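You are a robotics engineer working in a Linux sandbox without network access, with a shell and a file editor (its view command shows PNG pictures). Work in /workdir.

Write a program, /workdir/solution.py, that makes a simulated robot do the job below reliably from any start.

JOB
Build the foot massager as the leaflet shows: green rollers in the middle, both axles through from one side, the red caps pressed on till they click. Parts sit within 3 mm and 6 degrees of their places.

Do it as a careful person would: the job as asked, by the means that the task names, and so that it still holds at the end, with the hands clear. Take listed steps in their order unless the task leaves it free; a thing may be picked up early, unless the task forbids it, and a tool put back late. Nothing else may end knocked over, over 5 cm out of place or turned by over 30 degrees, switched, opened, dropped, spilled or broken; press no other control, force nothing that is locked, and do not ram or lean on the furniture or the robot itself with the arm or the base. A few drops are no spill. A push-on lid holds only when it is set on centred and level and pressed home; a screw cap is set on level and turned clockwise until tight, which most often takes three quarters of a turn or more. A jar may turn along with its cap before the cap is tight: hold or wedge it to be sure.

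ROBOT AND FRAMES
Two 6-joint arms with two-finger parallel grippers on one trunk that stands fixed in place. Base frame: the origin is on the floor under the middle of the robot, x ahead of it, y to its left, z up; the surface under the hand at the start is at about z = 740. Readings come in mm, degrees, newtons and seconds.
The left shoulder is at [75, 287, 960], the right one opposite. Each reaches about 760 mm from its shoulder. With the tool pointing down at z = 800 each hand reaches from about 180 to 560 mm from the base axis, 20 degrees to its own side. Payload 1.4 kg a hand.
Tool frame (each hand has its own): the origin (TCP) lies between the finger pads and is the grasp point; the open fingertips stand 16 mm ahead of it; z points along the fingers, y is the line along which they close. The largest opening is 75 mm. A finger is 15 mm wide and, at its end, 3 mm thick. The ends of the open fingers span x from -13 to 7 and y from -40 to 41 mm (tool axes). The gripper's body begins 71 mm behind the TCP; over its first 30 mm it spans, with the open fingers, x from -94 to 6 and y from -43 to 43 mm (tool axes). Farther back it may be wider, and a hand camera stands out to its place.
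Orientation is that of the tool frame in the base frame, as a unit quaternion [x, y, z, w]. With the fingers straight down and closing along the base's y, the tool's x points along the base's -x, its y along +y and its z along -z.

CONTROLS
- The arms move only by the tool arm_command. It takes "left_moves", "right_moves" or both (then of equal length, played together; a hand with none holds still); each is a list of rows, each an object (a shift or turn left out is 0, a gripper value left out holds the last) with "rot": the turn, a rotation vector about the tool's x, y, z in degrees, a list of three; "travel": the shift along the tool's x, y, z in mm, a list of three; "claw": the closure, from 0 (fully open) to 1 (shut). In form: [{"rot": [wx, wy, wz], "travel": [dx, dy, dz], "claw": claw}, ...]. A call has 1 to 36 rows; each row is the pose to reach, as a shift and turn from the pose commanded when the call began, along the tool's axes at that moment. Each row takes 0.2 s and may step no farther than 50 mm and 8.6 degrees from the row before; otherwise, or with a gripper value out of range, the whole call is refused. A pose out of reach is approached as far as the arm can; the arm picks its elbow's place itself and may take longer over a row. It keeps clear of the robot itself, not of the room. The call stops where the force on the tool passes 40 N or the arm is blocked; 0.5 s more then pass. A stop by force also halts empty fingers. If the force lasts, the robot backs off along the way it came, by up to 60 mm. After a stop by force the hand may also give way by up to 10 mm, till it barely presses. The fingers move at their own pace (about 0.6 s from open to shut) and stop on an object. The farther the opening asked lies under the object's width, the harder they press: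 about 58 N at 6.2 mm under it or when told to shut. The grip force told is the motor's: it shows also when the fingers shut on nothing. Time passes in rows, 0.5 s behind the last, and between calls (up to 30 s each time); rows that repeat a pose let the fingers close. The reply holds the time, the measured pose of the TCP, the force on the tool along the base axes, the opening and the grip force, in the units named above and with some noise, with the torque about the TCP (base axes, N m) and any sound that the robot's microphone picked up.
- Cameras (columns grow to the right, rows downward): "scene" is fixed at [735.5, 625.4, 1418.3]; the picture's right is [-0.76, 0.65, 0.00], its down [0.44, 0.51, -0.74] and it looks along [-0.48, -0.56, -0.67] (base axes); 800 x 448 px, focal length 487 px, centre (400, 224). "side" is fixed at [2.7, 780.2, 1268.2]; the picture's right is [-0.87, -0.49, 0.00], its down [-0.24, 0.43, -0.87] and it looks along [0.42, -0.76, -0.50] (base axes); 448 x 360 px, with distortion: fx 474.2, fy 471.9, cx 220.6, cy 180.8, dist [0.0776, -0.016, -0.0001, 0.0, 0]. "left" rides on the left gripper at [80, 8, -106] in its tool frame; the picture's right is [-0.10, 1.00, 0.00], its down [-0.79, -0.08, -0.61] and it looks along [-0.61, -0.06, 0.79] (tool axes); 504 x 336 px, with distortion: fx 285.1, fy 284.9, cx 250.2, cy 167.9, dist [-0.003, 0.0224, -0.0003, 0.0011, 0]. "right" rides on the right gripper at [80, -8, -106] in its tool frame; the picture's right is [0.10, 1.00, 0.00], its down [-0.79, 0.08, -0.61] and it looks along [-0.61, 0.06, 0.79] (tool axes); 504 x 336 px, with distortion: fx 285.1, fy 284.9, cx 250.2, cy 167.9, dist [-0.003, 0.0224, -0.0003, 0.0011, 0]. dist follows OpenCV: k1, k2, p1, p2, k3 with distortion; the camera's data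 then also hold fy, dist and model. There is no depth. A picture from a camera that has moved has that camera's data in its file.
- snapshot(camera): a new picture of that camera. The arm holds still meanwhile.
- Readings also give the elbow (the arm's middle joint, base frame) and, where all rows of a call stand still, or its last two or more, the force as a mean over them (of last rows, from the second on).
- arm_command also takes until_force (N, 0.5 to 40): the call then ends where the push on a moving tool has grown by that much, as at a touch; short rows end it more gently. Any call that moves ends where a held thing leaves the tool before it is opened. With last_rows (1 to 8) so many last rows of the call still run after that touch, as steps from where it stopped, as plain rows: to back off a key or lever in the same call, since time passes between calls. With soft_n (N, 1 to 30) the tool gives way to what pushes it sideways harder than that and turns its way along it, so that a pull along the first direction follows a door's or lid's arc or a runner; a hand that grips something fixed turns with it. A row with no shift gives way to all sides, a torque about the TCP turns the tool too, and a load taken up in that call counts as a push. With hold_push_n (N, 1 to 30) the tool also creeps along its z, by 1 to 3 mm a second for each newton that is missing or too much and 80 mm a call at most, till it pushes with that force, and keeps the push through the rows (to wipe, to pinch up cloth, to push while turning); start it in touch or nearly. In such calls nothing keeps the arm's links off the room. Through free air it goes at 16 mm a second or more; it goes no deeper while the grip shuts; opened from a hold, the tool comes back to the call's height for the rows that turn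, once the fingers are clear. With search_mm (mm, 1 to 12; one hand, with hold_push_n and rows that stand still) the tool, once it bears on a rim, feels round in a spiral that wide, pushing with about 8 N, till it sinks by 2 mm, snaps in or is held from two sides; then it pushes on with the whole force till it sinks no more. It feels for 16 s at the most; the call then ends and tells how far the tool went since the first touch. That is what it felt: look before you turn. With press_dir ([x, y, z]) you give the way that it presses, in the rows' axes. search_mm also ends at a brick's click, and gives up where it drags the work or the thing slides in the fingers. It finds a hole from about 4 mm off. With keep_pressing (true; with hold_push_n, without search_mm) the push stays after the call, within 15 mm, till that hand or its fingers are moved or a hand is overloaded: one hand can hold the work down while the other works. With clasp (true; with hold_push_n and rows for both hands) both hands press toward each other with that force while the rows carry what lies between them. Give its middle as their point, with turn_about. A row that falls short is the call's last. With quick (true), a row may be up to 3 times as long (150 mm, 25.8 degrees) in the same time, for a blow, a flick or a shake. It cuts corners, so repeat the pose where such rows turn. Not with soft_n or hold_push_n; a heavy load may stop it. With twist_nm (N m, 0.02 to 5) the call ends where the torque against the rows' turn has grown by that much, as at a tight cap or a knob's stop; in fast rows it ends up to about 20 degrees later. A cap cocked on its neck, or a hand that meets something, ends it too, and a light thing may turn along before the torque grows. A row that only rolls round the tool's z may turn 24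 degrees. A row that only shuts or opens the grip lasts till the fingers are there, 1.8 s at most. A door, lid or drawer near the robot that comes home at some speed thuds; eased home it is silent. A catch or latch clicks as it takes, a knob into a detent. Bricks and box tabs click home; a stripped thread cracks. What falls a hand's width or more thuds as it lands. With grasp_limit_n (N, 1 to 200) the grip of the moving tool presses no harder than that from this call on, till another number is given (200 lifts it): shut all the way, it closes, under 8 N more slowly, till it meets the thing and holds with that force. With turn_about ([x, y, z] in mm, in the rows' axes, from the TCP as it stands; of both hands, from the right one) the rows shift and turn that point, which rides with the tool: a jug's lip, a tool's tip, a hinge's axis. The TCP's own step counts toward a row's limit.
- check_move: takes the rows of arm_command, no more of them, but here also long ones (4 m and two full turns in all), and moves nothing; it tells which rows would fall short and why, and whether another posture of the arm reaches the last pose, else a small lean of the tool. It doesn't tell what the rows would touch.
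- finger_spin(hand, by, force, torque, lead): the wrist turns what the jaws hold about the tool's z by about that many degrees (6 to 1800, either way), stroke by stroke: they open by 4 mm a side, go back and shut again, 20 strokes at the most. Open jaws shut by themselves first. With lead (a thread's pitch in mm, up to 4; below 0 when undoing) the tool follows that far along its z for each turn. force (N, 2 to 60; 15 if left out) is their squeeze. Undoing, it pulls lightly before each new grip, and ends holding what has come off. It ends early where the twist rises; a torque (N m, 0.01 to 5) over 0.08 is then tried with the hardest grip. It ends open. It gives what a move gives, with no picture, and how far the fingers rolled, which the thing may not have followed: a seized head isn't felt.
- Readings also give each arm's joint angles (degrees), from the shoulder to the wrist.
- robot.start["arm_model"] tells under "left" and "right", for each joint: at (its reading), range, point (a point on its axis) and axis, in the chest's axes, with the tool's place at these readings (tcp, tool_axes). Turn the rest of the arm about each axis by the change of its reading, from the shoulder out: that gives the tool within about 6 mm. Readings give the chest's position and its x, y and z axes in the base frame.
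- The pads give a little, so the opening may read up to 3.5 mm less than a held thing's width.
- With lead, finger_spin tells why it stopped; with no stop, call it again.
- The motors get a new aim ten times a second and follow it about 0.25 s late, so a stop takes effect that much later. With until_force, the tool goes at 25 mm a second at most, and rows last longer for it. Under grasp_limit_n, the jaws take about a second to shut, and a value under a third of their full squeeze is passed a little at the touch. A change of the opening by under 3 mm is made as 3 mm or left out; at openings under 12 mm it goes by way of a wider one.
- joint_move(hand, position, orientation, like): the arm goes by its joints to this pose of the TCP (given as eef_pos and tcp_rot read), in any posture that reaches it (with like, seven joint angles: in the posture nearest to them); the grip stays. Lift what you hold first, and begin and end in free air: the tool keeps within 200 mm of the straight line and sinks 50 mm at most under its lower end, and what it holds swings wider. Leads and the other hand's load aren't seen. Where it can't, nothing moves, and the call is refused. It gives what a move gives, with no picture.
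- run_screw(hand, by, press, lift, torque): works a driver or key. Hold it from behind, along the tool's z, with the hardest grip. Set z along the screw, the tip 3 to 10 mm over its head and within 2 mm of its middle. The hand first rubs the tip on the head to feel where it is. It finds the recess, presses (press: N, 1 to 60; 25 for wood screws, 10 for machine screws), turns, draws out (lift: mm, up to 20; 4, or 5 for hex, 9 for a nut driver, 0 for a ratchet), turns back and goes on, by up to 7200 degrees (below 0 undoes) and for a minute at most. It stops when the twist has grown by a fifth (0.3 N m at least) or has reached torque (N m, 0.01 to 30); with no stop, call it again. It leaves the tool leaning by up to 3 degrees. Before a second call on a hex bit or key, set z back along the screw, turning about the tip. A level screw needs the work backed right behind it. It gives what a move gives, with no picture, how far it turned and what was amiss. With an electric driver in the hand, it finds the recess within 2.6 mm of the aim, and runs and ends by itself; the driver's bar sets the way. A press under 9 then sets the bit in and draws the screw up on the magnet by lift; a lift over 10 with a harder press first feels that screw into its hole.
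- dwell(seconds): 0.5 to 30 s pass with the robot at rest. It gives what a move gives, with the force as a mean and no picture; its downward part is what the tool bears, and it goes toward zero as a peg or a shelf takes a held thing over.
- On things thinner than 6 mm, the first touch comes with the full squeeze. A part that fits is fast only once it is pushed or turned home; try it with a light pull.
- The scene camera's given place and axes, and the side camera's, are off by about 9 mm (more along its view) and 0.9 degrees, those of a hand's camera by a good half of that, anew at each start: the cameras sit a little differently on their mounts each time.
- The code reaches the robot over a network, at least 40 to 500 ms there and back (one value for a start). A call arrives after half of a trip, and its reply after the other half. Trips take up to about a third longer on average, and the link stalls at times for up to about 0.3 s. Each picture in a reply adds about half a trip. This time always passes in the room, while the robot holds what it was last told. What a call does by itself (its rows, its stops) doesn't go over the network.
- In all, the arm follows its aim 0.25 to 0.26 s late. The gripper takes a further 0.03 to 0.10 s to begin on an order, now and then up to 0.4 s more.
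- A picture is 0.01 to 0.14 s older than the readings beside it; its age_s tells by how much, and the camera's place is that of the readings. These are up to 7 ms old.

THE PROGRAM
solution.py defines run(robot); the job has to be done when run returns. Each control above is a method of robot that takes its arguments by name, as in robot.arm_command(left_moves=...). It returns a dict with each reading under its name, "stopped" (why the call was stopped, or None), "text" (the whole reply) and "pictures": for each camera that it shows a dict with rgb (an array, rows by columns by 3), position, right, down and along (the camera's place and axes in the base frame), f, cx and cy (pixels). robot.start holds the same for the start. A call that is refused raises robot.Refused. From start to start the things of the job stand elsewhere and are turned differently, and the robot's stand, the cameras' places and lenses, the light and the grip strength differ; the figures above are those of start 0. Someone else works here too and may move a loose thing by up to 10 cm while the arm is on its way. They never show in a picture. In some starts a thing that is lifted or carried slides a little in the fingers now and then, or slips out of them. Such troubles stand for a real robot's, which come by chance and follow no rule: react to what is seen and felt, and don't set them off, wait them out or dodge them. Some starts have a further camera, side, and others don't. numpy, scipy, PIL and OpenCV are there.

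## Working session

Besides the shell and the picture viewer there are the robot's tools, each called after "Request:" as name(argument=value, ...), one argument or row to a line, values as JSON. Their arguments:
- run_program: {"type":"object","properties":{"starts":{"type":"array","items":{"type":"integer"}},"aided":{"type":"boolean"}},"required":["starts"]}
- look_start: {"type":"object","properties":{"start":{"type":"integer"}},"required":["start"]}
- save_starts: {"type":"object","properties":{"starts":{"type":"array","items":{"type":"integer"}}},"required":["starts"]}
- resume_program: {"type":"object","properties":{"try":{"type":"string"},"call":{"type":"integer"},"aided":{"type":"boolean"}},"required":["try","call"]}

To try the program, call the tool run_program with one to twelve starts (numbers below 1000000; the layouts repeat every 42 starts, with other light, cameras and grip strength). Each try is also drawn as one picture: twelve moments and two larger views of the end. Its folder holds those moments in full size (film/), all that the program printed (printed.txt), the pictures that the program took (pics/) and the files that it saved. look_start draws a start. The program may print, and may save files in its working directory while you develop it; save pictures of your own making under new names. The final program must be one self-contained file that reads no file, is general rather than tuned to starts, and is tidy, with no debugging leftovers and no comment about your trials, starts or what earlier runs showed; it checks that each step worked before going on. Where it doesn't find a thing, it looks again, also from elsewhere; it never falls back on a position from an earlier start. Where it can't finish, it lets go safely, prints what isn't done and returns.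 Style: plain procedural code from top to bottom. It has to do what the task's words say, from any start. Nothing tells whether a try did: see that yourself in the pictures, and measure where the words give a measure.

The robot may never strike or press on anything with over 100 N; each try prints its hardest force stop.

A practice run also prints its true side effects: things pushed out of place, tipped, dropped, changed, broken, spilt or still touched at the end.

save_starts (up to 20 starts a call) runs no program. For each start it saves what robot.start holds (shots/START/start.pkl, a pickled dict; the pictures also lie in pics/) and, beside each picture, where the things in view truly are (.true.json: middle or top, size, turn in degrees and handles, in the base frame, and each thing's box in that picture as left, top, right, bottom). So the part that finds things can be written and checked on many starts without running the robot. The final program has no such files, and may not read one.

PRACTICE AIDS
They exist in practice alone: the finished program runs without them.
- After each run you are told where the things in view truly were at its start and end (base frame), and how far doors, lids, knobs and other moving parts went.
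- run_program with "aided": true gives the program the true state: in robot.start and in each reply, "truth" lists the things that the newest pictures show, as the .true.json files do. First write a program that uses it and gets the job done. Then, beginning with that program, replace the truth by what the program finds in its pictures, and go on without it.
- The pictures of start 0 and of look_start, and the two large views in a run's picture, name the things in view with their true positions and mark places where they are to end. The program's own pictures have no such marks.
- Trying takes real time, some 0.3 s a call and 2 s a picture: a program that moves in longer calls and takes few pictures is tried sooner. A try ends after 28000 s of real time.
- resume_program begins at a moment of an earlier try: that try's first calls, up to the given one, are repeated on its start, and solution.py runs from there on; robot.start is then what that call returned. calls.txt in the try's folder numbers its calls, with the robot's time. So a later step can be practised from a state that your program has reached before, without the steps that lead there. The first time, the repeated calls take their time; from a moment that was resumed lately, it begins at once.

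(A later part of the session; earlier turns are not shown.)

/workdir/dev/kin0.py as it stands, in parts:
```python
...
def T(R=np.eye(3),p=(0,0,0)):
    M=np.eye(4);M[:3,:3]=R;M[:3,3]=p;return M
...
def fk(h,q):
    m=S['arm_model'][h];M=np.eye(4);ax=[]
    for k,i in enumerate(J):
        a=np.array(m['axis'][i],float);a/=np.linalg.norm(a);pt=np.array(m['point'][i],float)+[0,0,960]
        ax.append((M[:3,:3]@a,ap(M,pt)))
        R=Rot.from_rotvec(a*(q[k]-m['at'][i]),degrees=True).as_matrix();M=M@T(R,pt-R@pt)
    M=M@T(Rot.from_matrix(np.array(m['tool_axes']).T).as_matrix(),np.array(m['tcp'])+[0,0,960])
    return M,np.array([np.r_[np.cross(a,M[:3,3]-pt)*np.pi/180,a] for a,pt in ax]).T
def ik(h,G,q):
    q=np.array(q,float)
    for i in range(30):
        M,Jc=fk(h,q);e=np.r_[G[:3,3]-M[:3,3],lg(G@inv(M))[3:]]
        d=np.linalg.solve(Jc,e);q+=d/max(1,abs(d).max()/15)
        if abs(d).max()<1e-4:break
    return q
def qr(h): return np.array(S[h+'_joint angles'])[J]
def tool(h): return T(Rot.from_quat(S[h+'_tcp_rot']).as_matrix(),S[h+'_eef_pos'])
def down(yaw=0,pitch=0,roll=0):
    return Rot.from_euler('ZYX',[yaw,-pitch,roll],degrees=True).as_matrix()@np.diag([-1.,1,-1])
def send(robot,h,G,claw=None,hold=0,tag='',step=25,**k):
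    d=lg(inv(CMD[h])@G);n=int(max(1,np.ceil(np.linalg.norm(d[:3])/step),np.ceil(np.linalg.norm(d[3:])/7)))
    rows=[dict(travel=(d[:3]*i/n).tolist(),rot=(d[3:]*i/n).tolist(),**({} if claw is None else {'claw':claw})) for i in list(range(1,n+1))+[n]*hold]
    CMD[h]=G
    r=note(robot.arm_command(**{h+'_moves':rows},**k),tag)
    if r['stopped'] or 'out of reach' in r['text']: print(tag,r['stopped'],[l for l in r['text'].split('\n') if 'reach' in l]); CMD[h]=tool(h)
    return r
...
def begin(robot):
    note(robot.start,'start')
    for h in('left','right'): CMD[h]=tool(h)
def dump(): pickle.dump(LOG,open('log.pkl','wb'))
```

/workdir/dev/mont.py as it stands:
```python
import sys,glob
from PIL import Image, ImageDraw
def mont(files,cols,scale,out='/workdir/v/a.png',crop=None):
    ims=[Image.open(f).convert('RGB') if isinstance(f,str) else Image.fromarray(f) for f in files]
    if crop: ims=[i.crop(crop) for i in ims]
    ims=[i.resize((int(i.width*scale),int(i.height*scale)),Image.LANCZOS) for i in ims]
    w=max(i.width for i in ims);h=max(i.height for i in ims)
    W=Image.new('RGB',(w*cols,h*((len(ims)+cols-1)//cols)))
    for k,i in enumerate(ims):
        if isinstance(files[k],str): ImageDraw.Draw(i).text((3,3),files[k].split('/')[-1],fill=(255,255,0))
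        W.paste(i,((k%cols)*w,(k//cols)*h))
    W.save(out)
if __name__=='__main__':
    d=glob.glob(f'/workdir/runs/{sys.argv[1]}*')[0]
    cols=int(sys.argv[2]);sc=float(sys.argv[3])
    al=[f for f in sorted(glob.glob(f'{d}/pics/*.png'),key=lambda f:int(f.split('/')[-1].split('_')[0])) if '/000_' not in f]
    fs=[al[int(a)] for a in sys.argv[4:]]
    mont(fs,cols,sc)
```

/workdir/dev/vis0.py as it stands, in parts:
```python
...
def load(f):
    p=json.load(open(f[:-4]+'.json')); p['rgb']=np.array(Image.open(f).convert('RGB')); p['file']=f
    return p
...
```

View /workdir/start0/pics/000_scene.png

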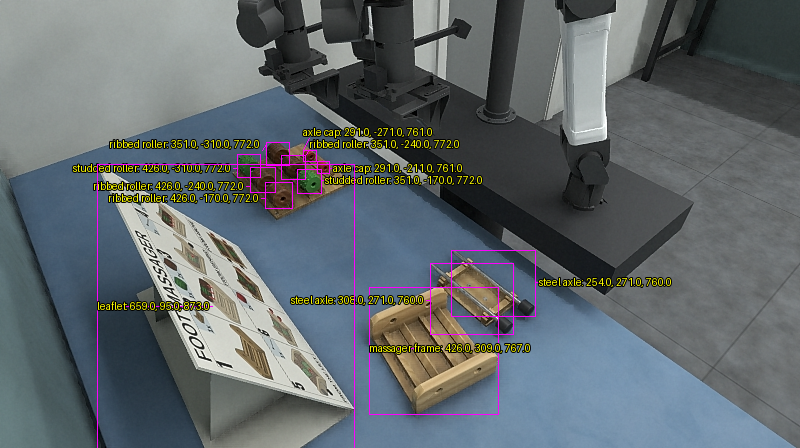

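```bash
cd /workdir; cat dev/t12.py; cat dev/e4.py; cat tab.py; python3 tab.py | head -50; ls runs/008_start25/pics | head -80 | tr '\n' ' '
```

```text
from lib import *
P0=np.array([(-40,1.5,-22),(-5,0,12),(3,.7,15),(3,3,14.5),(1.5,9,-10),(3.5,22.5,-52.)])
def samples(view,place,P):
    out=[]
    for s in (1,-1):
        Q=(P+[0,view['gap']/2,0])*[1,s,1];uv=pixels(view,apply(place,Q))
        for i in range(len(P)-1):
            d=uv[i+1]-uv[i];l=norm(d);n=s*np.array([d[1],-d[0]])/l
            if view['gap']<25 and i<2: continue
            m=max(2,int(l/3))
            for t in (np.arange(m)+.5)/m: out.append((s,i,t,*n))
    return np.array(out)
def pts(view,P,S):
    i=S[:,1].astype(int);t=S[:,2:3];X=P[i]*(1-t)+P[i+1]*t+[0,view['gap']/2,0];X[:,1]*=S[:,0];return X
def ol(view,place,solids,hiding):
    S=samples(view,place,solids[0]);return pts(view,solids[0],S),S[:,3:5]
shape=dict(solids=[P0],outline=ol,inside=[GREY,DARK],outside=[TABLE,WOOD,BROWN,GREEN,RED],rough=.4)
cams=[]
for s in range(45):
    if s in(25,33,18): st,V=old_views(f'/workdir/runs/007_start{s}');V=[v for v in V if v['tag'] in('start','open')]
    else: V=list(begin_offline(pickle.load(open(f'/workdir/shots/{s}/start.pkl','rb'))).values())
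    for h in HANDS:
        c=dict(s=s,h=h,V=[v for v in V if v['hand']==h],nom=arms[h]['mount'].copy())
        pl,n,sh,_=fit(c['V'][0],inv(c['nom']),shape,[5,5,5,.5,.5,.5],[30,20,12,8,5,3,3])
        c['e']=to_step(inv(c['nom'])@inv(pl));c['n']=n;cams.append(c)
print(sorted(c['n'] for c in cams)[:8])
P=P0.copy();sg=np.array([3.5,3.5,6,.35,.35,.35])
def res(c,P,e): 
    pl=inv(c['nom']@to_pose(e));return np.concatenate([(pixels(v,apply(pl,pts(v,P,S)))*S[:,3:5]).sum(1)-t for v,S,t in c['m']])
for it in range(8):
    A=np.eye(18)/25;b=(P0-P).ravel()/25;keep=[];al=[]
    for c in cams:
        pl=inv(c['nom']@to_pose(c['e']));c['m']=[]
        for v in c['V']:
            S=samples(v,pl,P);uv=pixels(v,apply(pl,pts(v,P,S)));o=find_edges(v,uv,S[:,3:5],shape['inside'],shape['outside'],5 if it<3 else 3);k=~np.isnan(o)
            c['m'].append((v,S[k],(uv*S[:,3:5]).sum(1)[k]+o[k]))
        r=res(c,P,c['e']);w=1/np.sqrt(1+(r/.4)**2);al.append(r)
        Jg=np.vstack([np.array([(res(c,P+e.reshape(6,3)*.01,c['e'])-r)/.01 for e in np.eye(18)]).T*w[:,None],np.zeros((6,18))])
        Jv=np.vstack([np.array([(res(c,P,c['e']+e*.01)-r)/.01 for e in np.eye(6)]).T*w[:,None],np.diag(1/sg)]);r=np.r_[r*w,c['e']/sg]
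        Pi=np.linalg.pinv(Jv);N=Jg-Jv@(Pi@Jg);A+=N.T@N;b-=N.T@r;keep.append((Pi,Jg,r))
    d=np.linalg.solve(A,b);P+=d.reshape(6,3)
    for c,(Pi,Jg,r) in zip(cams,keep): c['e']=c['e']-Pi@(r+Jg@d)
print(P,np.median(abs(np.concatenate(al))))
E=np.array([c['e'] for c in cams]);print(E[0::2].mean(0),E[1::2].mean(0),E.std(0),abs(E).max(0))
for c in cams:
    if c['s'] in(25,33,18): print(c['s'],c['h'],c['e'])
shape['solids']=[P]
mont([draw(c['V'][0],[(inv(c['nom']@to_pose(c['e'])),shape)],3)[330:850,200:1300] for c in cams[4:6]],2,.85)
def run(robot):
    begin(robot)
    for h,G in (('left',T(down(-90,15),[430,170,830])),('right',T(down(90,0),[400,-120,840]))):
        send(robot,h,G); q0=ik(h,G,qr(h))
        for a in [3,0,0,-.2,-.4,-.6,-.8,-1,-1.2,-1.4,-1.6,-1.8,-2,-3,0,0,.2,.4,.6,.8,1,1.2,1.4,1.6,1.8,2,1,2,.5,2,0,1.2,-.2]:
            send(robot,h,fk(h,q0+a)[0],tag='fr')
        send(robot,h,T(down(0),[300,300 if h=='left' else -300,930]))
    if S['truth'][0]['centre'][0]==427:
        send(robot,'left',T(down(0),[330,60,900]))
        send(robot,'left',T(down(0),[380,150,850]),0)
        look(robot,'right',[395,170,880],260,90,5,22,'finger')
        look(robot,'right',[395,170,880],260,90,18,22,'finger')
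        send(robot,'left',T(down(0,0,35),[380,150,850]),1,3)
        look(robot,'right',[395,150,880],240,90,18,22,'finger')
        look(robot,'right',[395,150,880],240,90,5,22,'finger')
        send(robot,'left',T(down(-80,25),[420,60,850]),.5,3)
        look(robot,'right',[420,70,880],260,90,10,22,'finger')
        send(robot,'left',T(down(0),[330,300,900]),0)
        send(robot,'right',T(down(0),[330,-250,900]),0)
        for tg,hd,pt,ds in (([401,-220,772],0,-15,200),([401,-290,772],0,-15,200),([341,-290,761],0,-15,190),([401,-290,772],90,0,210),([476,-290,772],90,0,210),([341,-290,761],90,0,190),([341,-290,761],45,10,190),([401,-290,772],45,0,260),([401,-290,772],-45,0,260)):
            look(robot,'right',tg,ds,hd,pt,30,'tray')
        for tg,hd,pt,ds in (([330,221,760],0,-15,240),([330,221,760],0,0,200),([330,221,760],-45,0,240),([330,250,760],-90,0,240),([357,300,760],-90,0,190)):
            look(robot,'left',tg,ds,hd,pt,30,'rack')
        send(robot,'left',T(down(0),[330,100,900]),0)
        look(robot,'left',[670,-170,800],190,-5,12,33,'leaf')
    dump()
import json,glob,pickle
for s in range(45):
    T={}
    for f in glob.glob(f'shots/{s}/pics/*.true.json'):
        for t in json.load(open(f))['things']:
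            T[(t['name'],tuple(t['centre']))]=t
    d=pickle.load(open(f'shots/{s}/start.pkl','rb'))
    g=lambda n:sorted([tuple(int(x) for x in t['centre'][:2]) for (k,c),t in T.items() if k==n])
    fr=[t for (k,c),t in T.items() if k=='massager frame']
    lf=[t for (k,c),t in T.items() if k=='leaflet']
    print(s,'F',[(t['centre'],t['yaw']) for t in fr],'ax',g('steel axle'),'cap',g('axle cap'),'G',g('studded roller'),'L',[(t['centre'][:2],t['yaw']) for t in lf],'side' in d['pictures'], set(t['name'] for t in T.values())-{'massager frame','leaflet','steel axle','axle cap','studded roller','ribbed roller'} or '')
0 F [([426.0, 309.0, 767.0], 79.0)] ax [(254, 271), (308, 271)] cap [(291, -271), (291, -211)] G [(351, -170), (426, -310)] L [([659.0, 95.0], -93.0)] True 
1 F [([559.0, 242.0, 767.0], 47.0)] ax [(304, 221), (358, 221)] cap [(341, -321), (341, -261)] G [(401, -220), (476, -360)] L [([657.0, -132.0], -94.0)] True 
2 F [([285.0, -29.0, 767.0], 35.0)] ax [(253, 271), (307, 271)] cap [(291, -271), (291, -211)] G [(351, -170), (426, -310)] L [([598.0, 3.0], -95.0)] True 
3 F [([488.0, 35.0, 767.0], 18.0)] ax [(354, 321), (408, 321)] cap [(391, -221), (391, -120)] G [(451, -120), (526, -260)] L [] True 
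4 F [([476.0, -39.0, 767.0], 142.0)] ax [(353, 221), (407, 221)] cap [(391, -321), (391, -261)] G [(451, -220), (526, -360)] L [] True 
5 F [([421.0, 209.0, 767.0], -85.0)] ax [(304, 421), (358, 421)] cap [(341, -121), (341, -61)] G [(401, -20), (476, -160)] L [([668.0, 219.0], -96.0)] True 
6 F [([483.0, 37.0, 767.0], -29.0)] ax [(304, 321), (358, 321)] cap [(341, -221), (341, -161)] G [(401, -120), (476, -260)] L [] True 
7 F [([487.0, 57.0, 767.0], -81.0)] ax [(354, 321), (408, 321)] cap [(391, -161), (396, -265)] G [(451, -120), (526, -260)] L [] True 
8 F [([468.0, 174.0, 767.0], 7.0)] ax [(304, 221), (358, 221)] cap [(333, -219), (341, -321)] G [(401, -220), (476, -360)] L [] True 
9 F [([391.0, 137.0, 767.0], 77.0)] ax [(304, 371), (358, 371)] cap [(341, -111), (351, -213)] G [(401, -70), (476, -210)] L [([651.0, 202.0], -88.0)] True 
10 F [([487.0, -1.0, 767.0], -104.0)] ax [(404, 221), (458, 221)] cap [(441, -321), (441, -261)] G [(501, -220), (576, -360)] L [] True 
11 F [([490.0, -38.0, 767.0], 168.0)] ax [(404, 221), (458, 221)] cap [(441, -321), (441, -261)] G [(501, -220), (576, -360)] L [] True 
12 F [([500.0, 104.0, 767.0], 27.0)] ax [(404, 321), (458, 321)] cap [(441, -221), (441, -161)] G [(501, -120), (576, -260)] L [] True 
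13 F [([522.0, 98.0, 767.0], 90.0)] ax [(404, 321), (458, 321)] cap [(441, -221), (441, -161)] G [(501, -120), (576, -260)] L [] True 
14 F [([480.0, 1.0, 767.0], 72.0)] ax [(404, 221), (458, 221)] cap [(438, -363), (441, -261)] G [(501, -220), (576, -360)] L [] True 
15 F [([355.0, 111.0, 767.0], -147.0)] ax [(304, 321), (358, 321)] cap [(334, -113), (341, -221)] G [(401, -120), (476, -260)] L [([707.0, 198.0], -78.0)] True 
16 F [([516.0, 52.0, 767.0], -157.0)] ax [(404, 271), (458, 271)] cap [(441, -271), (441, -211)] G [(501, -170), (576, -310)] L [] True 
17 F [([483.0, 278.0, 767.0], -22.0)] ax [(304, 421), (358, 421)] cap [(341, -121), (341, -61)] G [(401, -20), (476, -160)] L [([760.0, 180.0], -82.0)] True 
18 F [([447.0, 35.0, 767.0], 31.0)] ax [(304, 271), (358, 271)] cap [(341, -271), (341, -211)] G [(401, -170), (476, -310)] L [] True 
19 F [([428.0, -11.0, 767.0], 125.0)] ax [(304, 221), (358, 221)] cap [(341, -321), (341, -261)] G [(401, -220), (476, -360)] L [] True 
20 F [([490.0, 105.0, 767.0], -136.0)] ax [(454, 321), (508, 321)] cap [(491, -221), (491, -161)] G [(551, -120), (626, -260)] L [] True 
21 F [([428.0, 59.0, 767.0], -17.0)] ax [(304, 271), (358, 271)] cap [(331, -165), (341, -211)] G [(401, -170), (476, -310)] L [] True 
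22 F [([479.0, 127.0, 767.0], -12.0)] ax [(404, 421), (458, 421)] cap [(441, -121), (441, -61)] G [(501, -20), (576, -160)] L [] True 
23 F [([528.0, -15.0, 767.0], 88.0)] ax [(404, 271), (458, 271)] cap [(441, -271), (441, -211)] G [(501, -170), (576, -310)] L [] True 
24 F [([463.0, 63.0, 767.0], 85.0)] ax [(254, 371), (308, 371)] cap [(291, -171), (291, -111)] G [(351, -70), (426, -210)] L [([684.0, 199.0], -94.0)] True 
25 F [([427.0, 30.0, 767.0], 95.0)] ax [(303, 221), (357, 221)] cap [(341, -321), (341, -261)] G [(401, -220), (476, -360)] L [] True 
26 F [([358.0, 176.0, 767.0], 168.0)] ax [(254, 371), (308, 371)] cap [(291, -171), (291, -111)] G [(351, -70), (426, -210)] L [([662.0, 70.0], -100.0)] True 
27 F [([364.0, 99.0, 767.0], -8.0)] ax [(254, 321), (308, 321)] cap [(291, -221), (291, -161)] G [(351, -120), (426, -260)] L [([639.0, 205.0], -100.0)] True 
28 F [([485.0, 46.0, 767.0], -100.0)] ax [(304, 271), (358, 271)] cap [(332, -312), (341, -211)] G [(401, -170), (476, -310)] L [] True 
29 F [([462.0, 154.0, 767.0], 54.0)] ax [(353, 371), (407, 371)] cap [(385, -211), (391, -111)] G [(451, -70), (526, -210)] L [] True 
30 F [([601.0, 170.0, 767.0], 41.0)] ax [(404, 221), (458, 221)] cap [(441, -321), (441, -261)] G [(501, -220), (576, -360)] L [] True 
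31 F [([549.0, 67.0, 767.0], -12.0)] ax [(354, 371), (408, 371)] cap [(391, -171), (391, -111)] G [(451, -70), (526, -210)] L [] True 
32 F [([373.0, 86.0, 767.0], 167.0)] ax [(304, 371), (358, 371)] cap [(341, -111), (349, -63)] G [(401, -70), (476, -210)] L [([644.0, 201.0], -88.0)] True 
33 F [([376.0, 42.0, 767.0], 157.0)] ax [(354, 271), (408, 271)] cap [(391, -271), (391, -211)] G [(451, -170), (526, -310)] L [] True 
34 F [([324.0, -5.0, 767.0], 20.0)] ax [(253, 221), (307, 221)] cap [(291, -321), (291, -261)] G [(351, -220), (426, -360)] L [] True 
35 F [([507.0, 43.0, 767.0], -140.0)] ax [(404, 271), (458, 271)] cap [(441, -271), (441, -211)] G [(501, -170), (576, -310)] L [] True 
36 F [([508.0, 194.0, 767.0], -165.0)] ax [(304, 321), (358, 321)] cap [(341, -221), (341, -161)] G [(401, -120), (476, -260)] L [] True 
37 F [([524.0, 300.0, 767.0], -82.0)] ax [(304, 371), (358, 371)] cap [(341, -171), (341, -111)] G [(401, -70), (476, -210)] L [([744.0, 168.0], -96.0)] True 
38 F [([537.0, 250.0, 767.0], -5.0)] ax [(353, 371), (407, 371)] cap [(391, -171), (391, -111)] G [(451, -70), (526, -210)] L [([755.0, 251.0], -94.0)] True 
39 F [([310.0, -7.0, 767.0], 162.0)] ax [(304, 271), (358, 271)] cap [(341, -271), (341, -211)] G [(401, -170), (476, -310)] L [] True 
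40 F [([468.0, 292.0, 767.0], 87.0)] ax [(303, 371), (357, 371)] cap [(341, -171), (341, -111)] G [(401, -70), (476, -210)] L [([688.0, 242.0], -98.0)] True 
41 F [([557.0, -14.0, 767.0], -112.0)] ax [(404, 271), (458, 271)] cap [(441, -271), (441, -211)] G [(501, -170), (576, -310)] L [] True 
42 F [([426.0, 309.0, 767.0], 79.0)] ax [(254, 271), (308, 271)] cap [(291, -271), (291, -211)] G [(351, -170), (426, -310)] L [([659.0, 95.0], -93.0)] True 
43 F [([559.0, 242.0, 767.0], 47.0)] ax [(304, 221), (358, 221)] cap [(341, -321), (341, -261)] G [(401, -220), (476, -360)] L [([657.0, -132.0], -94.0)] True 
44 F [([285.0, -29.0, 767.0], 35.0)] ax [(254, 271), (308, 271)] cap [(291, -271), (291, -211)] G [(351, -170), (426, -310)] L [([598.0, 3.0], -95.0)] True 
000_left.json 000_left.png 000_right.json 000_right.png 000_scene.json 000_scene.png 000_side.json 000_side.png 087_right.json 087_right.png 089_right.json 089_right.png 092_right.json 092_right.png 094_right.json 094_right.png 098_right.json 098_right.png 103_right.json 103_right.png 105_right.json 105_right.png 107_right.json 107_right.png 110_right.json 110_right.png 112_right.json 112_right.png 114_right.json 114_right.png 117_right.json 117_right.png 119_right.json 119_right.png 121_right.json 121_right.png 124_left.json 124_left.png 126_left.json 126_left.png 128_left.json 128_left.png 131_left.json 131_left.png 133_left.json 133_left.png 137_left.json 137_left.png 
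```

```bash
cd /workdir/dev; python3 mont.py 008_start25 3 1.2 5 6 7 8 9 10 11 12 13
```

```text
(no output)
```

View /workdir/v/a.png

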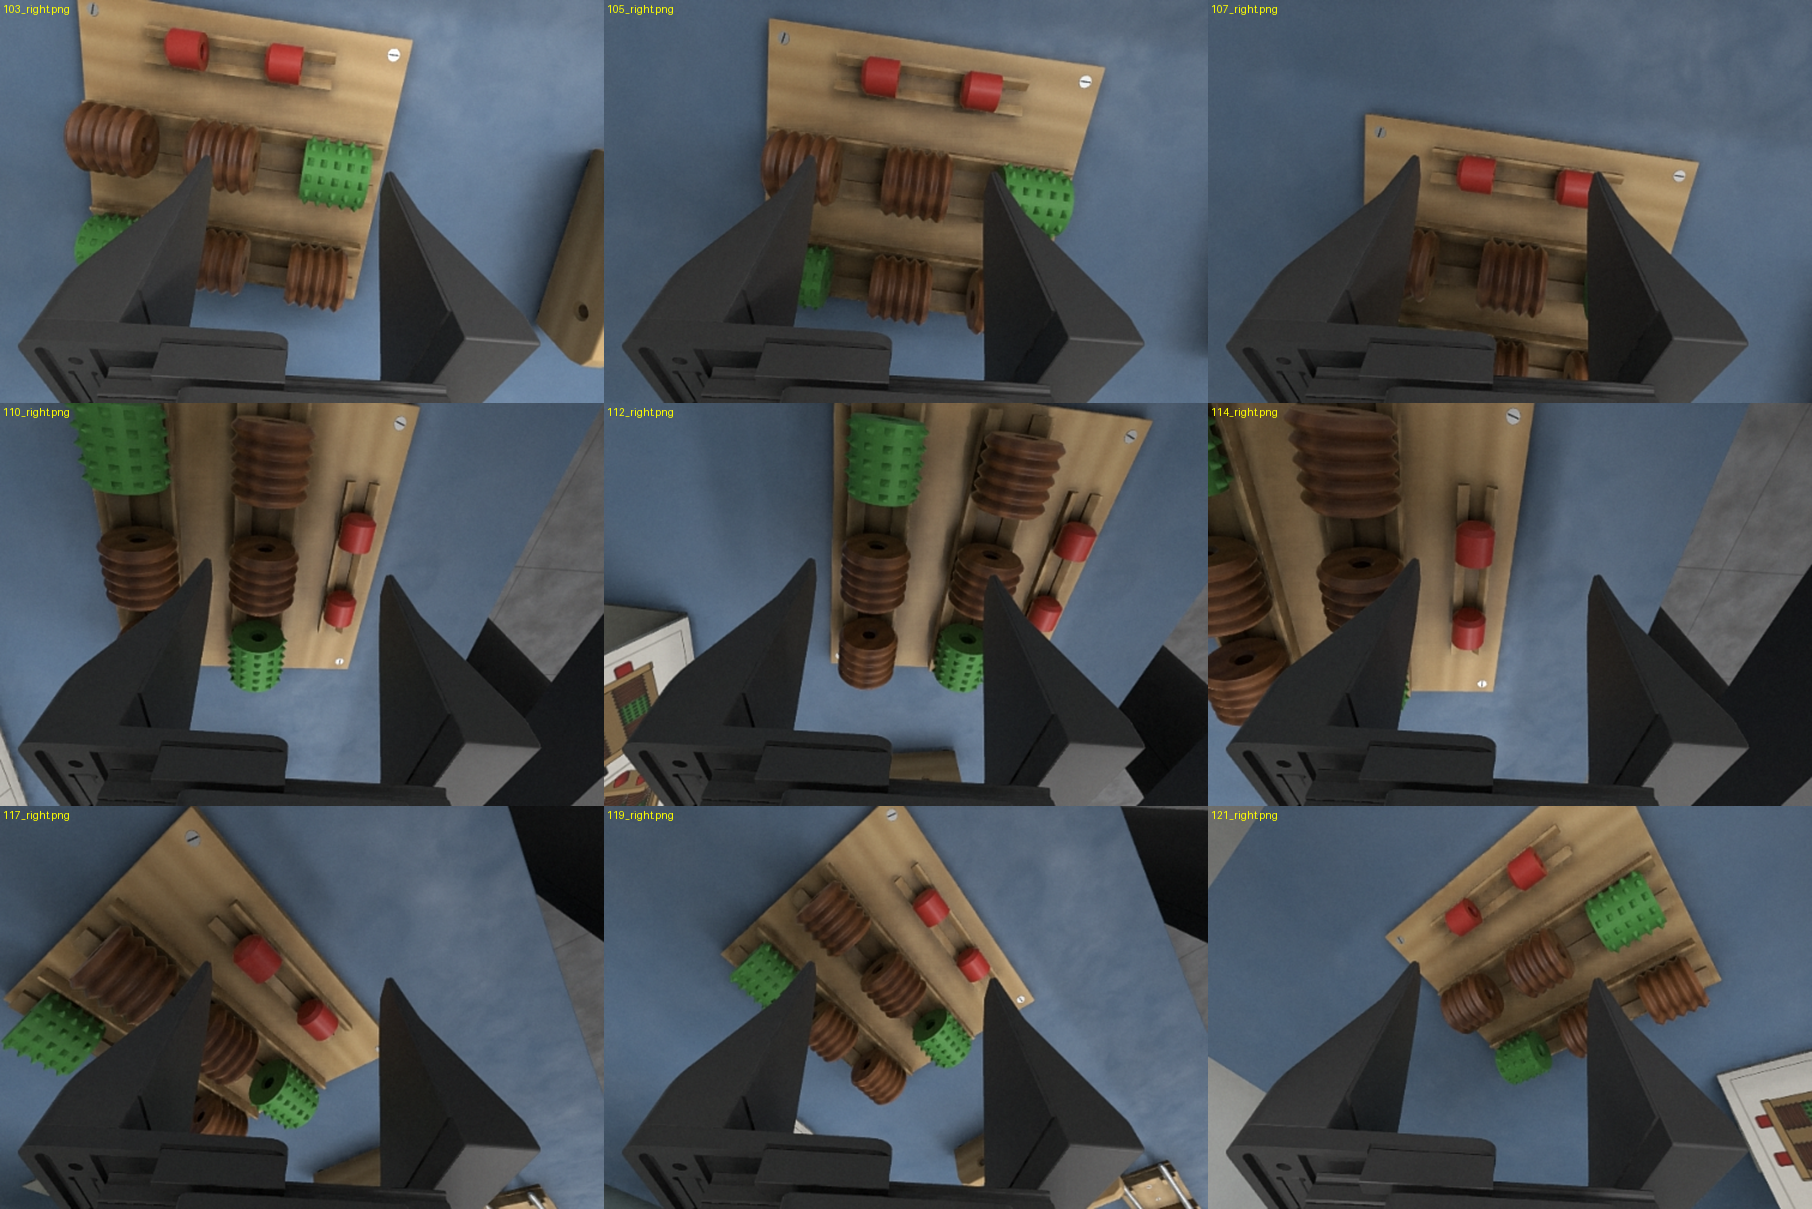

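```bash
cd /workdir/dev; python3 mont.py 008_start25 3 1.25 14 15 16 17 18 19; cp ../v/a.png ../v/b.png; python3 mont.py 008_start25 2 1.5 0 1 2 3
```

```text
(no output)
```

View /workdir/v/b.png

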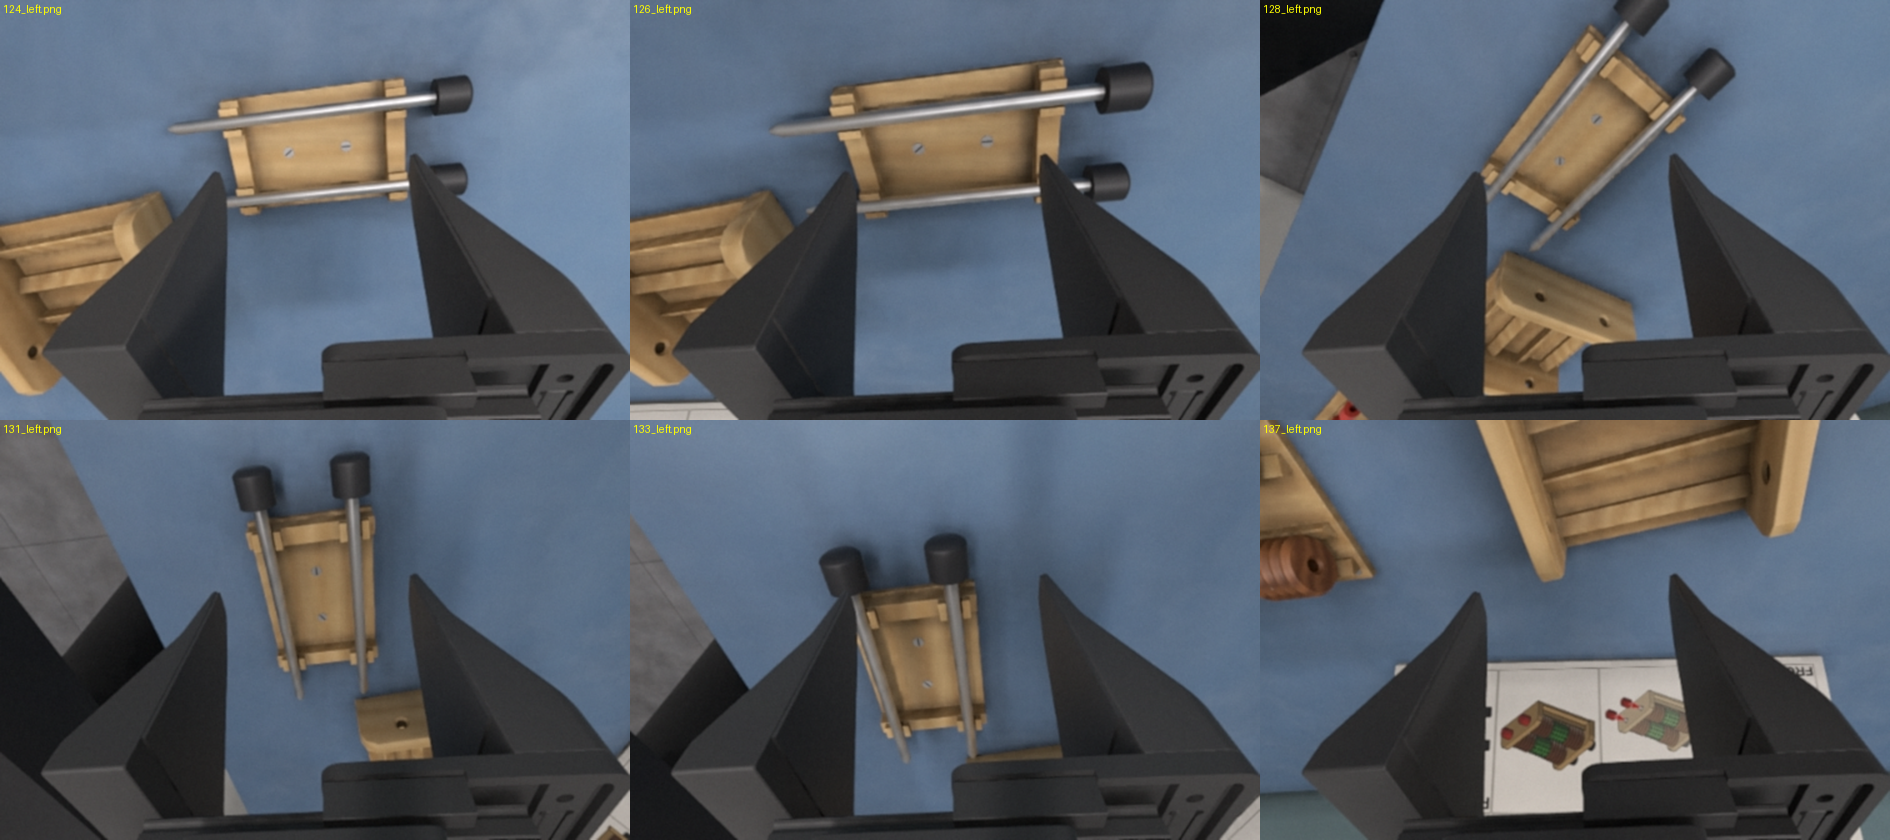

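View /workdir/v/a.png

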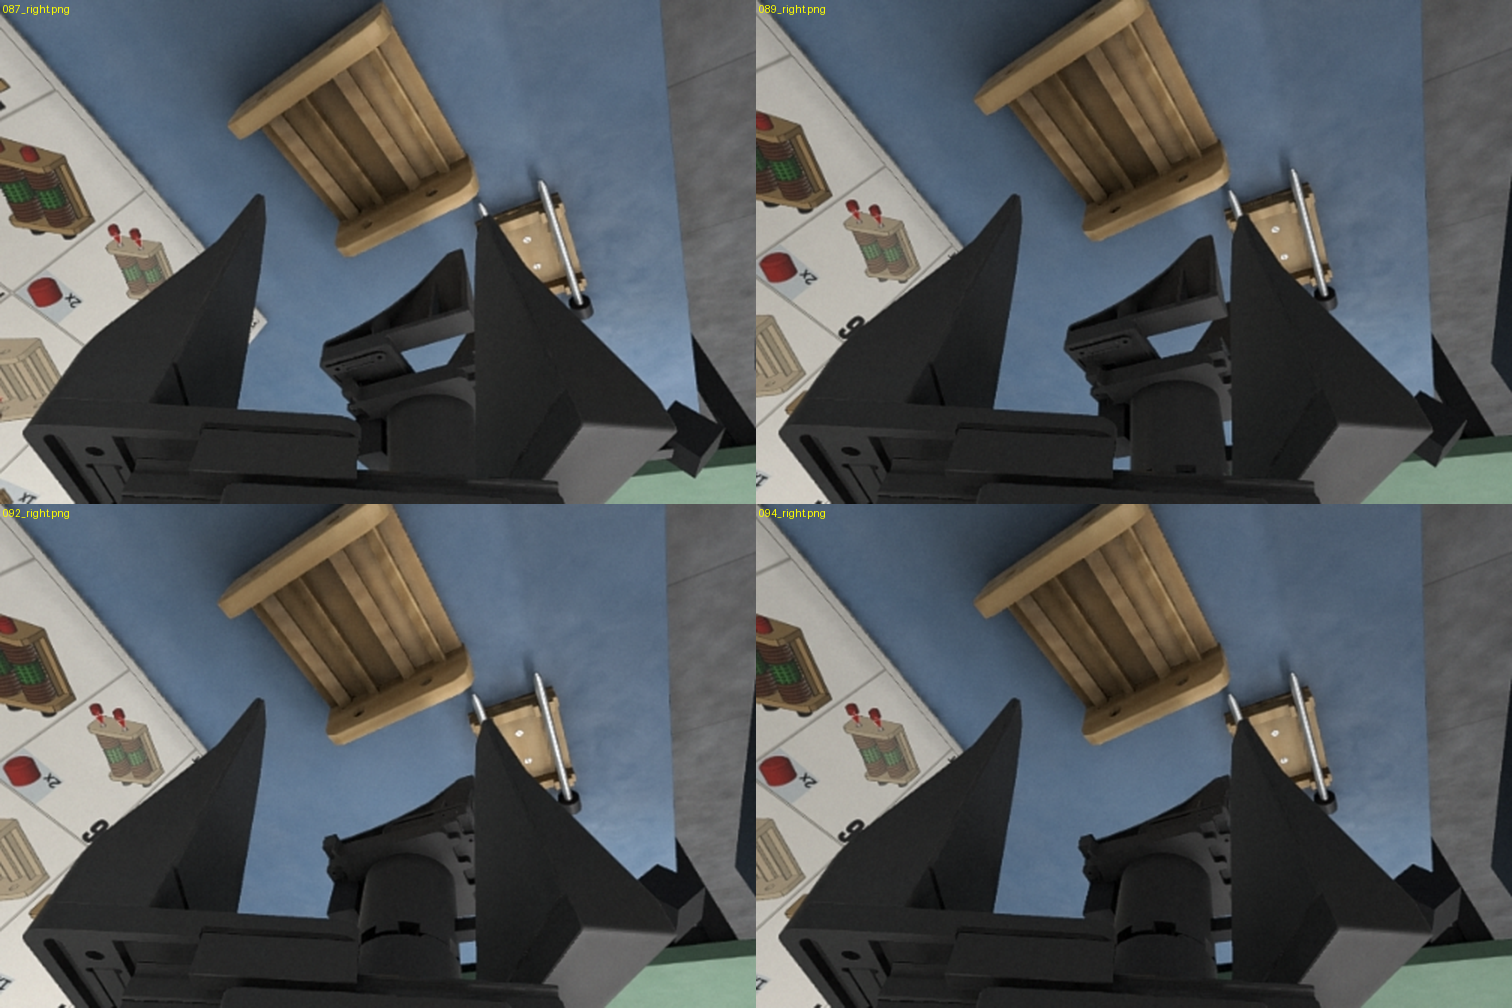

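```bash
cd /workdir/dev; cat > e5.py <<'EOF'
def run(robot):
    begin(robot)
    print(S['arm_model']['right'])
    h='right'
    for R in (down(90,35),down(0,0),down(0,30)):
        send(robot,h,T(R,[420,-20,850]),1,3)
        send(robot,h,T(R,[420,-20,790]),1,3)
        for z in (770,760,750,740,730,720,710,700,690,680,660):
            r=send(robot,h,T(R,[420,-20,z]),1,3,tag='press')
            if r['stopped'] or abs(r['right_force'][2])>22: break
        print(r['text'])
        send(robot,h,T(R,[420,-20,850]),1,3)
    dump()
EOF
cat kin0.py e5.py > ../solution.py
```

```text
(no output)
```

Request:
run_program(
  starts=[0],
  aided=true,
)

```text
start 0: the program ran to its end; ended at 58 s after 33 calls; force stops 0; side effects: none; picture: runs/009_start0/film.png
truly, at the start (base frame, mm): massager frame middle [426.0, 309.0, 767.0], turned 79.0 degrees; ribbed roller middle [426.0, -170.0, 772.0], turned 65.0 degrees; studded roller middle [426.0, -310.0, 772.0], turned -96.0 degrees; ribbed roller middle [351.0, -240.0, 772.0], turned -145.0 degrees; ribbed roller middle [351.0, -310.0, 772.0], turned -158.0 degrees; studded roller middle [351.0, -170.0, 772.0], turned -12.0 degrees; ribbed roller middle [426.0, -240.0, 772.0], turned -96.0 degrees; steel axle middle [254.0, 271.0, 760.0], turned 0.0 degrees; steel axle middle [308.0, 271.0, 760.0], turned 0.0 degrees; axle cap middle [291.0, -211.0, 761.0], turned 90.0 degrees; axle cap middle [291.0, -271.0, 761.0], turned 90.0 degrees; leaflet middle [659.0, 95.0, 873.0], turned -93.0 degrees
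truly, at the end (base frame, mm): massager frame middle [426.0, 309.0, 767.0], turned 79.0 degrees; ribbed roller middle [426.0, -170.0, 772.0], turned 0.0 degrees; studded roller middle [426.0, -310.0, 772.0], turned -96.0 degrees; ribbed roller middle [351.0, -240.0, 772.0], turned -145.0 degrees; ribbed roller middle [351.0, -310.0, 772.0], turned -158.0 degrees; studded roller middle [351.0, -170.0, 772.0], turned -12.0 degrees; ribbed roller middle [426.0, -240.0, 772.0], turned -96.0 degrees; steel axle middle [254.0, 271.0, 760.0], turned 0.0 degrees; steel axle middle [308.0, 271.0, 760.0], turned 0.0 degrees; axle cap middle [291.0, -211.0, 761.0], turned 90.0 degrees; axle cap middle [291.0, -271.0, 761.0], turned 90.0 degrees; leaflet middle [659.0, 95.0, 873.0], turned -93.0 degrees
rot: [0.002, 1.0, -0.006, -0.001]
left_force: [-0.1, 0.3, -0.3]
left_mean force: [-0.1, 0.11, -0.06]
left_wrist_torque: [-0.01, -0.01, 0.0]
left_finger_gap: 75.0
left_finger_force: 0.1
left_joint angles: [41.3, 11.5, 0.0, 85.1, 83.0, 89.4, 41.1]
left_elbow: [115.0, 252.1, 1219.0]
right_eef_pos: [426.1, -19.1, 755.6]
right_tcp_rot: [-0.67, 0.682, 0.199, 0.215]
right_force: [-7.9, -5.2, 23.2]
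right_mean force: [-8.57, -5.03, 23.91]
right_wrist_torque: [-1.71, -0.02, -0.07]
right_finger_gap: 0.0
right_finger_force: 43.8
right_joint angles: [31.8, 44.5, 0.0, 99.0, 15.5, 62.5, -52.0]
right_elbow: [234.1, -191.7, 1148.0]
right joints allow a turn about the tool's z of: [180.0, -60.0]
chest position: [-0.4, -0.1, 959.8]
chest axes: [[1.0, 0.0, 0.0005], [0.0, 1.0, 0.0], [-0.0005, 0.0, 1.0]]
t: 38.7
left_eef_pos: [258.8, 84.9, 1009.7]
left_tcp_rot: [0.002, 1.0, -0.006, -0.001]
left_force: [0.0, 0.8, -0.3]
left_mean force: [-0.02, 0.15, -0.11]
left_wrist_torque: [0.01, 0.01, 0.03]
left_finger_gap: 75.0
left_finger_force: 0.0
left_joint angles: [41.3, 11.5, 0.0, 85.1, 83.0, 89.4, 41.1]
left_elbow: [115.0, 252.1, 1219.0]
right_eef_pos: [421.2, -13.8, 753.6]
right_tcp_rot: [-0.002, 1.0, 0.018, -0.011]
right_force: [-6.1, -5.1, 25.6]
right_mean force: [-6.11, -5.22, 25.04]
right_wrist_torque: [-0.05, -0.17, -0.06]
right_finger_gap: 0.0
right_finger_force: 43.7
right_joint angles: [34.5, 64.1, 0.0, 58.8, 57.0, 87.6, 34.2]
right_elbow: [272.0, -154.1, 1075.1]
right joints allow a turn about the tool's z of: [80.0, -160.0]
chest position: [-0.4, -0.2, 959.8]
chest axes: [[1.0, 0.0, 0.0004], [0.0, 1.0, 0.0001], [-0.0004, -0.0001, 1.0]]
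t: 55.7
left_eef_pos: [258.8, 84.8, 1009.7]
left_tcp_rot: [0.002, 1.0, -0.006, -0.001]
left_force: [0.4, 1.5, 0.1]
left_mean force: [-0.11, -0.1, 0.07]
left_wrist_torque: [0.04, -0.02, 0.02]
left_finger_gap: 75.0
left_finger_force: 0.1
left_joint angles: [41.3, 11.5, 0.0, 85.1, 83.0, 89.4, 41.1]
left_elbow: [115.0, 252.1, 1219.0]
right_eef_pos: [421.3, -17.1, 759.4]
right_tcp_rot: [-0.008, 0.964, -0.002, 0.265]
right_force: [-13.8, -8.9, 26.5]
right_mean force: [-13.54, -8.6, 26.86]
right_wrist_torque: [-0.01, 0.2, -0.06]
right_finger_gap: 0.0
right_finger_force: 43.6
right_joint angles: [42.1, 42.8, 0.0, 100.8, 12.6, 110.0, 36.9]
right_elbow: [207.9, -165.9, 1153.9]
right joints allow a turn about the tool's z of: [80.0, -160.0]
chest position: [-0.5, -0.2, 959.8]
chest axes: [[1.0, 0.0, 0.0006], [0.0, 1.0, 0.0001], [-0.0006, -0.0001, 1.0]]
```

```bash
cd /workdir/dev; cat > t13.py <<'EOF'
exec(open('kin0.py').read())
L=pickle.load(open('/workdir/runs/009_start0/log.pkl','rb'))
S.update(L[0][1]);h='right'
m=S['arm_model'][h]
for k in m: print(k,m[k])
D=[];TT=[]
for tag,r in L[1:]:
    S.update(r)
    q=ik(h,tool(h),qr(h));qc=ik(h,r['cmd'][h],q);M,Jc=fk(h,q)
    F=np.array(r.get(h+'_mean force',r[h+'_force']));Mo=np.array(r[h+'_wrist_torque'])
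    tau=-(Jc[:3].T@F*180/np.pi/1000+Jc[3:].T@Mo)
    print(tag,r['cmd'][h][2,3],M[:3,3],F,'d',qc-q,'tau',tau);D.append(qc-q);TT.append(tau)
D=np.array(D);TT=np.array(TT)
print((D*TT).sum(0)/(D*D).sum(0))
EOF
python3 t13.py
```

```text
at [28.45, 10.95, 0.0, 94.87, 73.8, 89.57, 28.35]
range [[-148.0, 173.0], [-88.0, 118.0], [0.0, 0.0], [2.0, 175.0], [-88.0, 88.0], [2.0, 178.0], [-118.0, 118.0]]
point [[60.0, -300.0, -40.9], [77.6, -290.4, 0.0], [77.6, -290.4, 0.0], [121.7, -266.6, 259.2], [343.3, -146.5, 250.1], [378.5, -127.4, 176.4], [343.8, -145.9, 140.8]]
axis [[0.0, 0.0, 1.0], [-0.4764, 0.8792, 0.0], [0.0, 0.0, 0.0], [-0.4764, 0.8792, 0.0], [-0.4764, 0.8792, 0.0], [-0.8792, -0.4764, -0.0067], [0.0023, 0.0098, -1.0]]
slides [False, False, False, False, False, False, False]
tcp [300.1, -144.7, 9.7]
tool_axes [[-1.0, -0.0018, -0.0023], [-0.0018, 1.0, 0.0098], [0.0023, 0.0098, -1.0]]
 850.0 [416.  -20.6 851. ] [-4.87 -1.82 -0.25] d [-0.34  0.89 -1.13  0.37 -0.44 -0.29] tau [-0.68 -0.68 -1.78 -1.21  0.24 -0.25]
 790.0 [422.9 -18.7 796.8] [-0.52  0.22  1.71] d [-0.09  0.77  0.35 -0.31 -0.44 -0.22] tau [-0.19  0.64  0.29 -0.02  0.11 -0.07]
press 770.0 [422.4 -19.8 777. ] [-0.37  0.31  1.58] d [ 0.01  0.8   0.49 -0.96 -0.34  0.07] tau [-0.18  0.59  0.28 -0.02  0.11 -0.08]
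press 760.0 [423.1 -19.2 767.1] [0.09 0.28 1.79] d [-0.04  0.79  0.52 -0.81 -0.45 -0.  ] tau [-0.03  0.75  0.47  0.08  0.08 -0.07]
press 750.0 [423.4 -19.  759.9] [-0.86  0.28  5.41] d [-0.08  1.24  0.45 -1.04 -0.56 -0.06] tau [-0.28  1.9   0.8  -0.16 -0.19 -0.07]
press 740.0 [424.2 -18.9 759.1] [-2.94 -0.18  8.46] d [-0.09  2.51  0.73 -2.47 -0.77 -0.49] tau [-0.58  2.68  0.63 -0.6  -0.15 -0.26]
press 730.0 [425.1 -19.3 757.8] [-5.19 -0.33 12.72] d [-0.19  3.95  0.54 -3.38 -1.39 -0.89] tau [-1.09  3.87  0.67 -1.06 -0.28 -0.37]
press 720.0 [426.1 -19.2 756.2] [-8.36 -3.93 18.87] d [-0.25  5.06  0.99 -5.08 -1.76 -1.18] tau [-0.77  5.7   0.49 -1.7  -0.07 -0.4 ]
press 710.0 [426.1 -19.1 755.6] [-8.57 -5.03 23.91] d [-0.27  6.49  1.02 -6.65 -1.78 -1.17] tau [-0.5   7.58  1.29 -1.76 -0.16 -0.36]
 850.0 [416.9 -25.  841.1] [-1.36  0.08 -2.03] d [ 0.13 -0.48 -1.04  0.35 -0.55  0.12] tau [-0.42 -0.93 -0.88 -0.3   0.02  0.  ]
 850.0 [417.7 -17.8 854.7] [-6.25 -4.07 -0.91] d [-0.26  1.1  -0.95  0.43  0.43  0.31] tau [-0.35 -1.15 -2.07 -1.73  0.03  0.22]
 790.0 [420.8 -14.9 797.8] [-0.34  0.14  1.37] d [-0.29  0.81  0.36 -0.11  0.52  0.16] tau [-0.2   0.56  0.23 -0.1   0.12  0.04]
press 770.0 [420.9 -16.4 778.3] [-0.88  0.01  1.22] d [-0.11  0.89  0.28 -0.37  0.56  0.11] tau [-0.22  0.41  0.03 -0.21  0.18 -0.03]
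press 760.0 [422.  -15.5 767.2] [0.41 0.77 1.34] d [-0.15  0.56  0.69 -0.35  0.49  0.08] tau [-0.15  0.73  0.51  0.13  0.12 -0.05]
press 750.0 [422.3 -15.2 757.3] [-1.12 -0.01  2.73] d [-0.16  0.51  0.84 -0.44  0.49  0.07] tau [-0.35  1.05  0.3  -0.27  0.16  0.03]
press 740.0 [422.3 -15.  756.9] [0.68 1.04 5.84] d [-0.18  1.5   1.18 -1.78  0.49  0.05] tau [-0.12  2.82  1.59  0.11  0.17 -0.11]
press 730.0 [422.  -15.2 756.3] [-3.44 -2.42  8.25] d [-0.12  2.63  1.19 -2.95  0.65  0.1 ] tau [-0.05  2.76  0.31 -1.3   0.14  0.05]
press 720.0 [422.2 -14.9 755.7] [-4.95 -3.61 11.13] d [-0.11  3.74  1.26 -4.06  0.75  0.12] tau [-0.05  3.68  0.33 -1.8   0.19  0.1 ]
press 710.0 [422.3 -15.  755.1] [-5.07 -3.83 14.55] d [ 0.07  4.78  1.39 -5.32  1.23  0.29] tau [-0.02  5.2   1.02 -1.9   0.27  0.11]
press 700.0 [421.4 -13.9 754.7] [-6.05 -5.6  18.32] d [-0.11  5.85  1.54 -6.71  1.2   0.23] tau [ 0.35  6.48  1.19 -2.48  0.21  0.17]
press 690.0 [421.3 -13.7 754.2] [-6.33 -5.18 21.12] d [ 0.01  6.81  1.83 -8.2   1.65  0.35] tau [ 0.08  7.72  1.77 -2.58  0.39  0.18]
press 680.0 [421.2 -13.8 753.6] [-6.11 -5.22 25.04] d [ 0.28  7.78  2.01 -9.66  2.41  0.51] tau [ 0.2   9.47  2.61 -2.7   0.52  0.13]
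 850.0 [416.5 -22.7 839.9] [-0.95 -0.78 -1.77] d [ 0.22 -0.43 -1.73  1.06  0.62  0.45] tau [ 0.   -0.89 -0.68 -0.2  -0.02  0.05]
 850.0 [420.1 -20.9 845.9] [ 3.95  3.49 -0.48] d [ 0.34 -0.85  0.65 -0.64  0.68  0.05] tau [-0.16  0.35  1.59  1.17  0.13 -0.15]
 790.0 [419.6 -18.3 796.4] [ 0.27 -0.09  1.53] d [-0.    0.95  0.   -0.51  0.51 -0.04] tau [ 0.1   0.63  0.41  0.07 -0.01  0.01]
press 770.0 [419.6 -17.4 776.2] [0.21 0.02 1.4 ] d [-0.09  0.87  0.09 -0.55  0.48 -0.12] tau [ 0.04  0.58  0.38  0.07 -0.03  0.02]
press 760.0 [420.9 -16.3 766.2] [0.29 0.06 1.79] d [-0.09  0.71  0.33 -0.44  0.48 -0.09] tau [ 0.06  0.79  0.53  0.13 -0.04  0.  ]
press 750.0 [420.9 -16.7 761.9] [-1.34 -0.59  6.26] d [-0.05  1.58  0.35 -1.31  0.5  -0.05] tau [-0.16  2.48  1.09  0.1  -0.04 -0.02]
press 740.0 [420.8 -16.8 761.1] [-3.13 -1.91 10.43] d [-0.05  2.95  0.45 -2.78  0.5  -0.05] tau [-0.18  3.71  1.15 -0.3  -0.08  0.05]
press 730.0 [421.  -17.  760.4] [-7.17 -5.04 15.53] d [-0.24  4.27  0.59 -4.32 -0.13 -0.11] tau [-0.13  4.88  0.42 -1.19 -0.29  0.16]
press 720.0 [421.1 -17.2 759.9] [-9.92 -6.01 21.05] d [-0.38  5.71  0.59 -5.74 -0.53  0.2 ] tau [-0.56  6.78  0.81 -1.43 -0.32  0.2 ]
press 710.0 [421.3 -17.1 759.4] [-13.54  -8.6   26.86] d [-0.44  7.1   0.72 -7.33 -0.61  0.73] tau [-0.66  8.43  0.55 -2.11 -0.46  0.33]
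 850.0 [416.2 -24.  839. ] [-0.28 -0.17 -2.29] d [-0.08 -0.78 -1.22  0.83 -0.31  0.26] tau [-0.02 -0.98 -0.73 -0.17  0.01  0.01]
[1.24 1.14 0.93 0.29 0.16 0.36]
```

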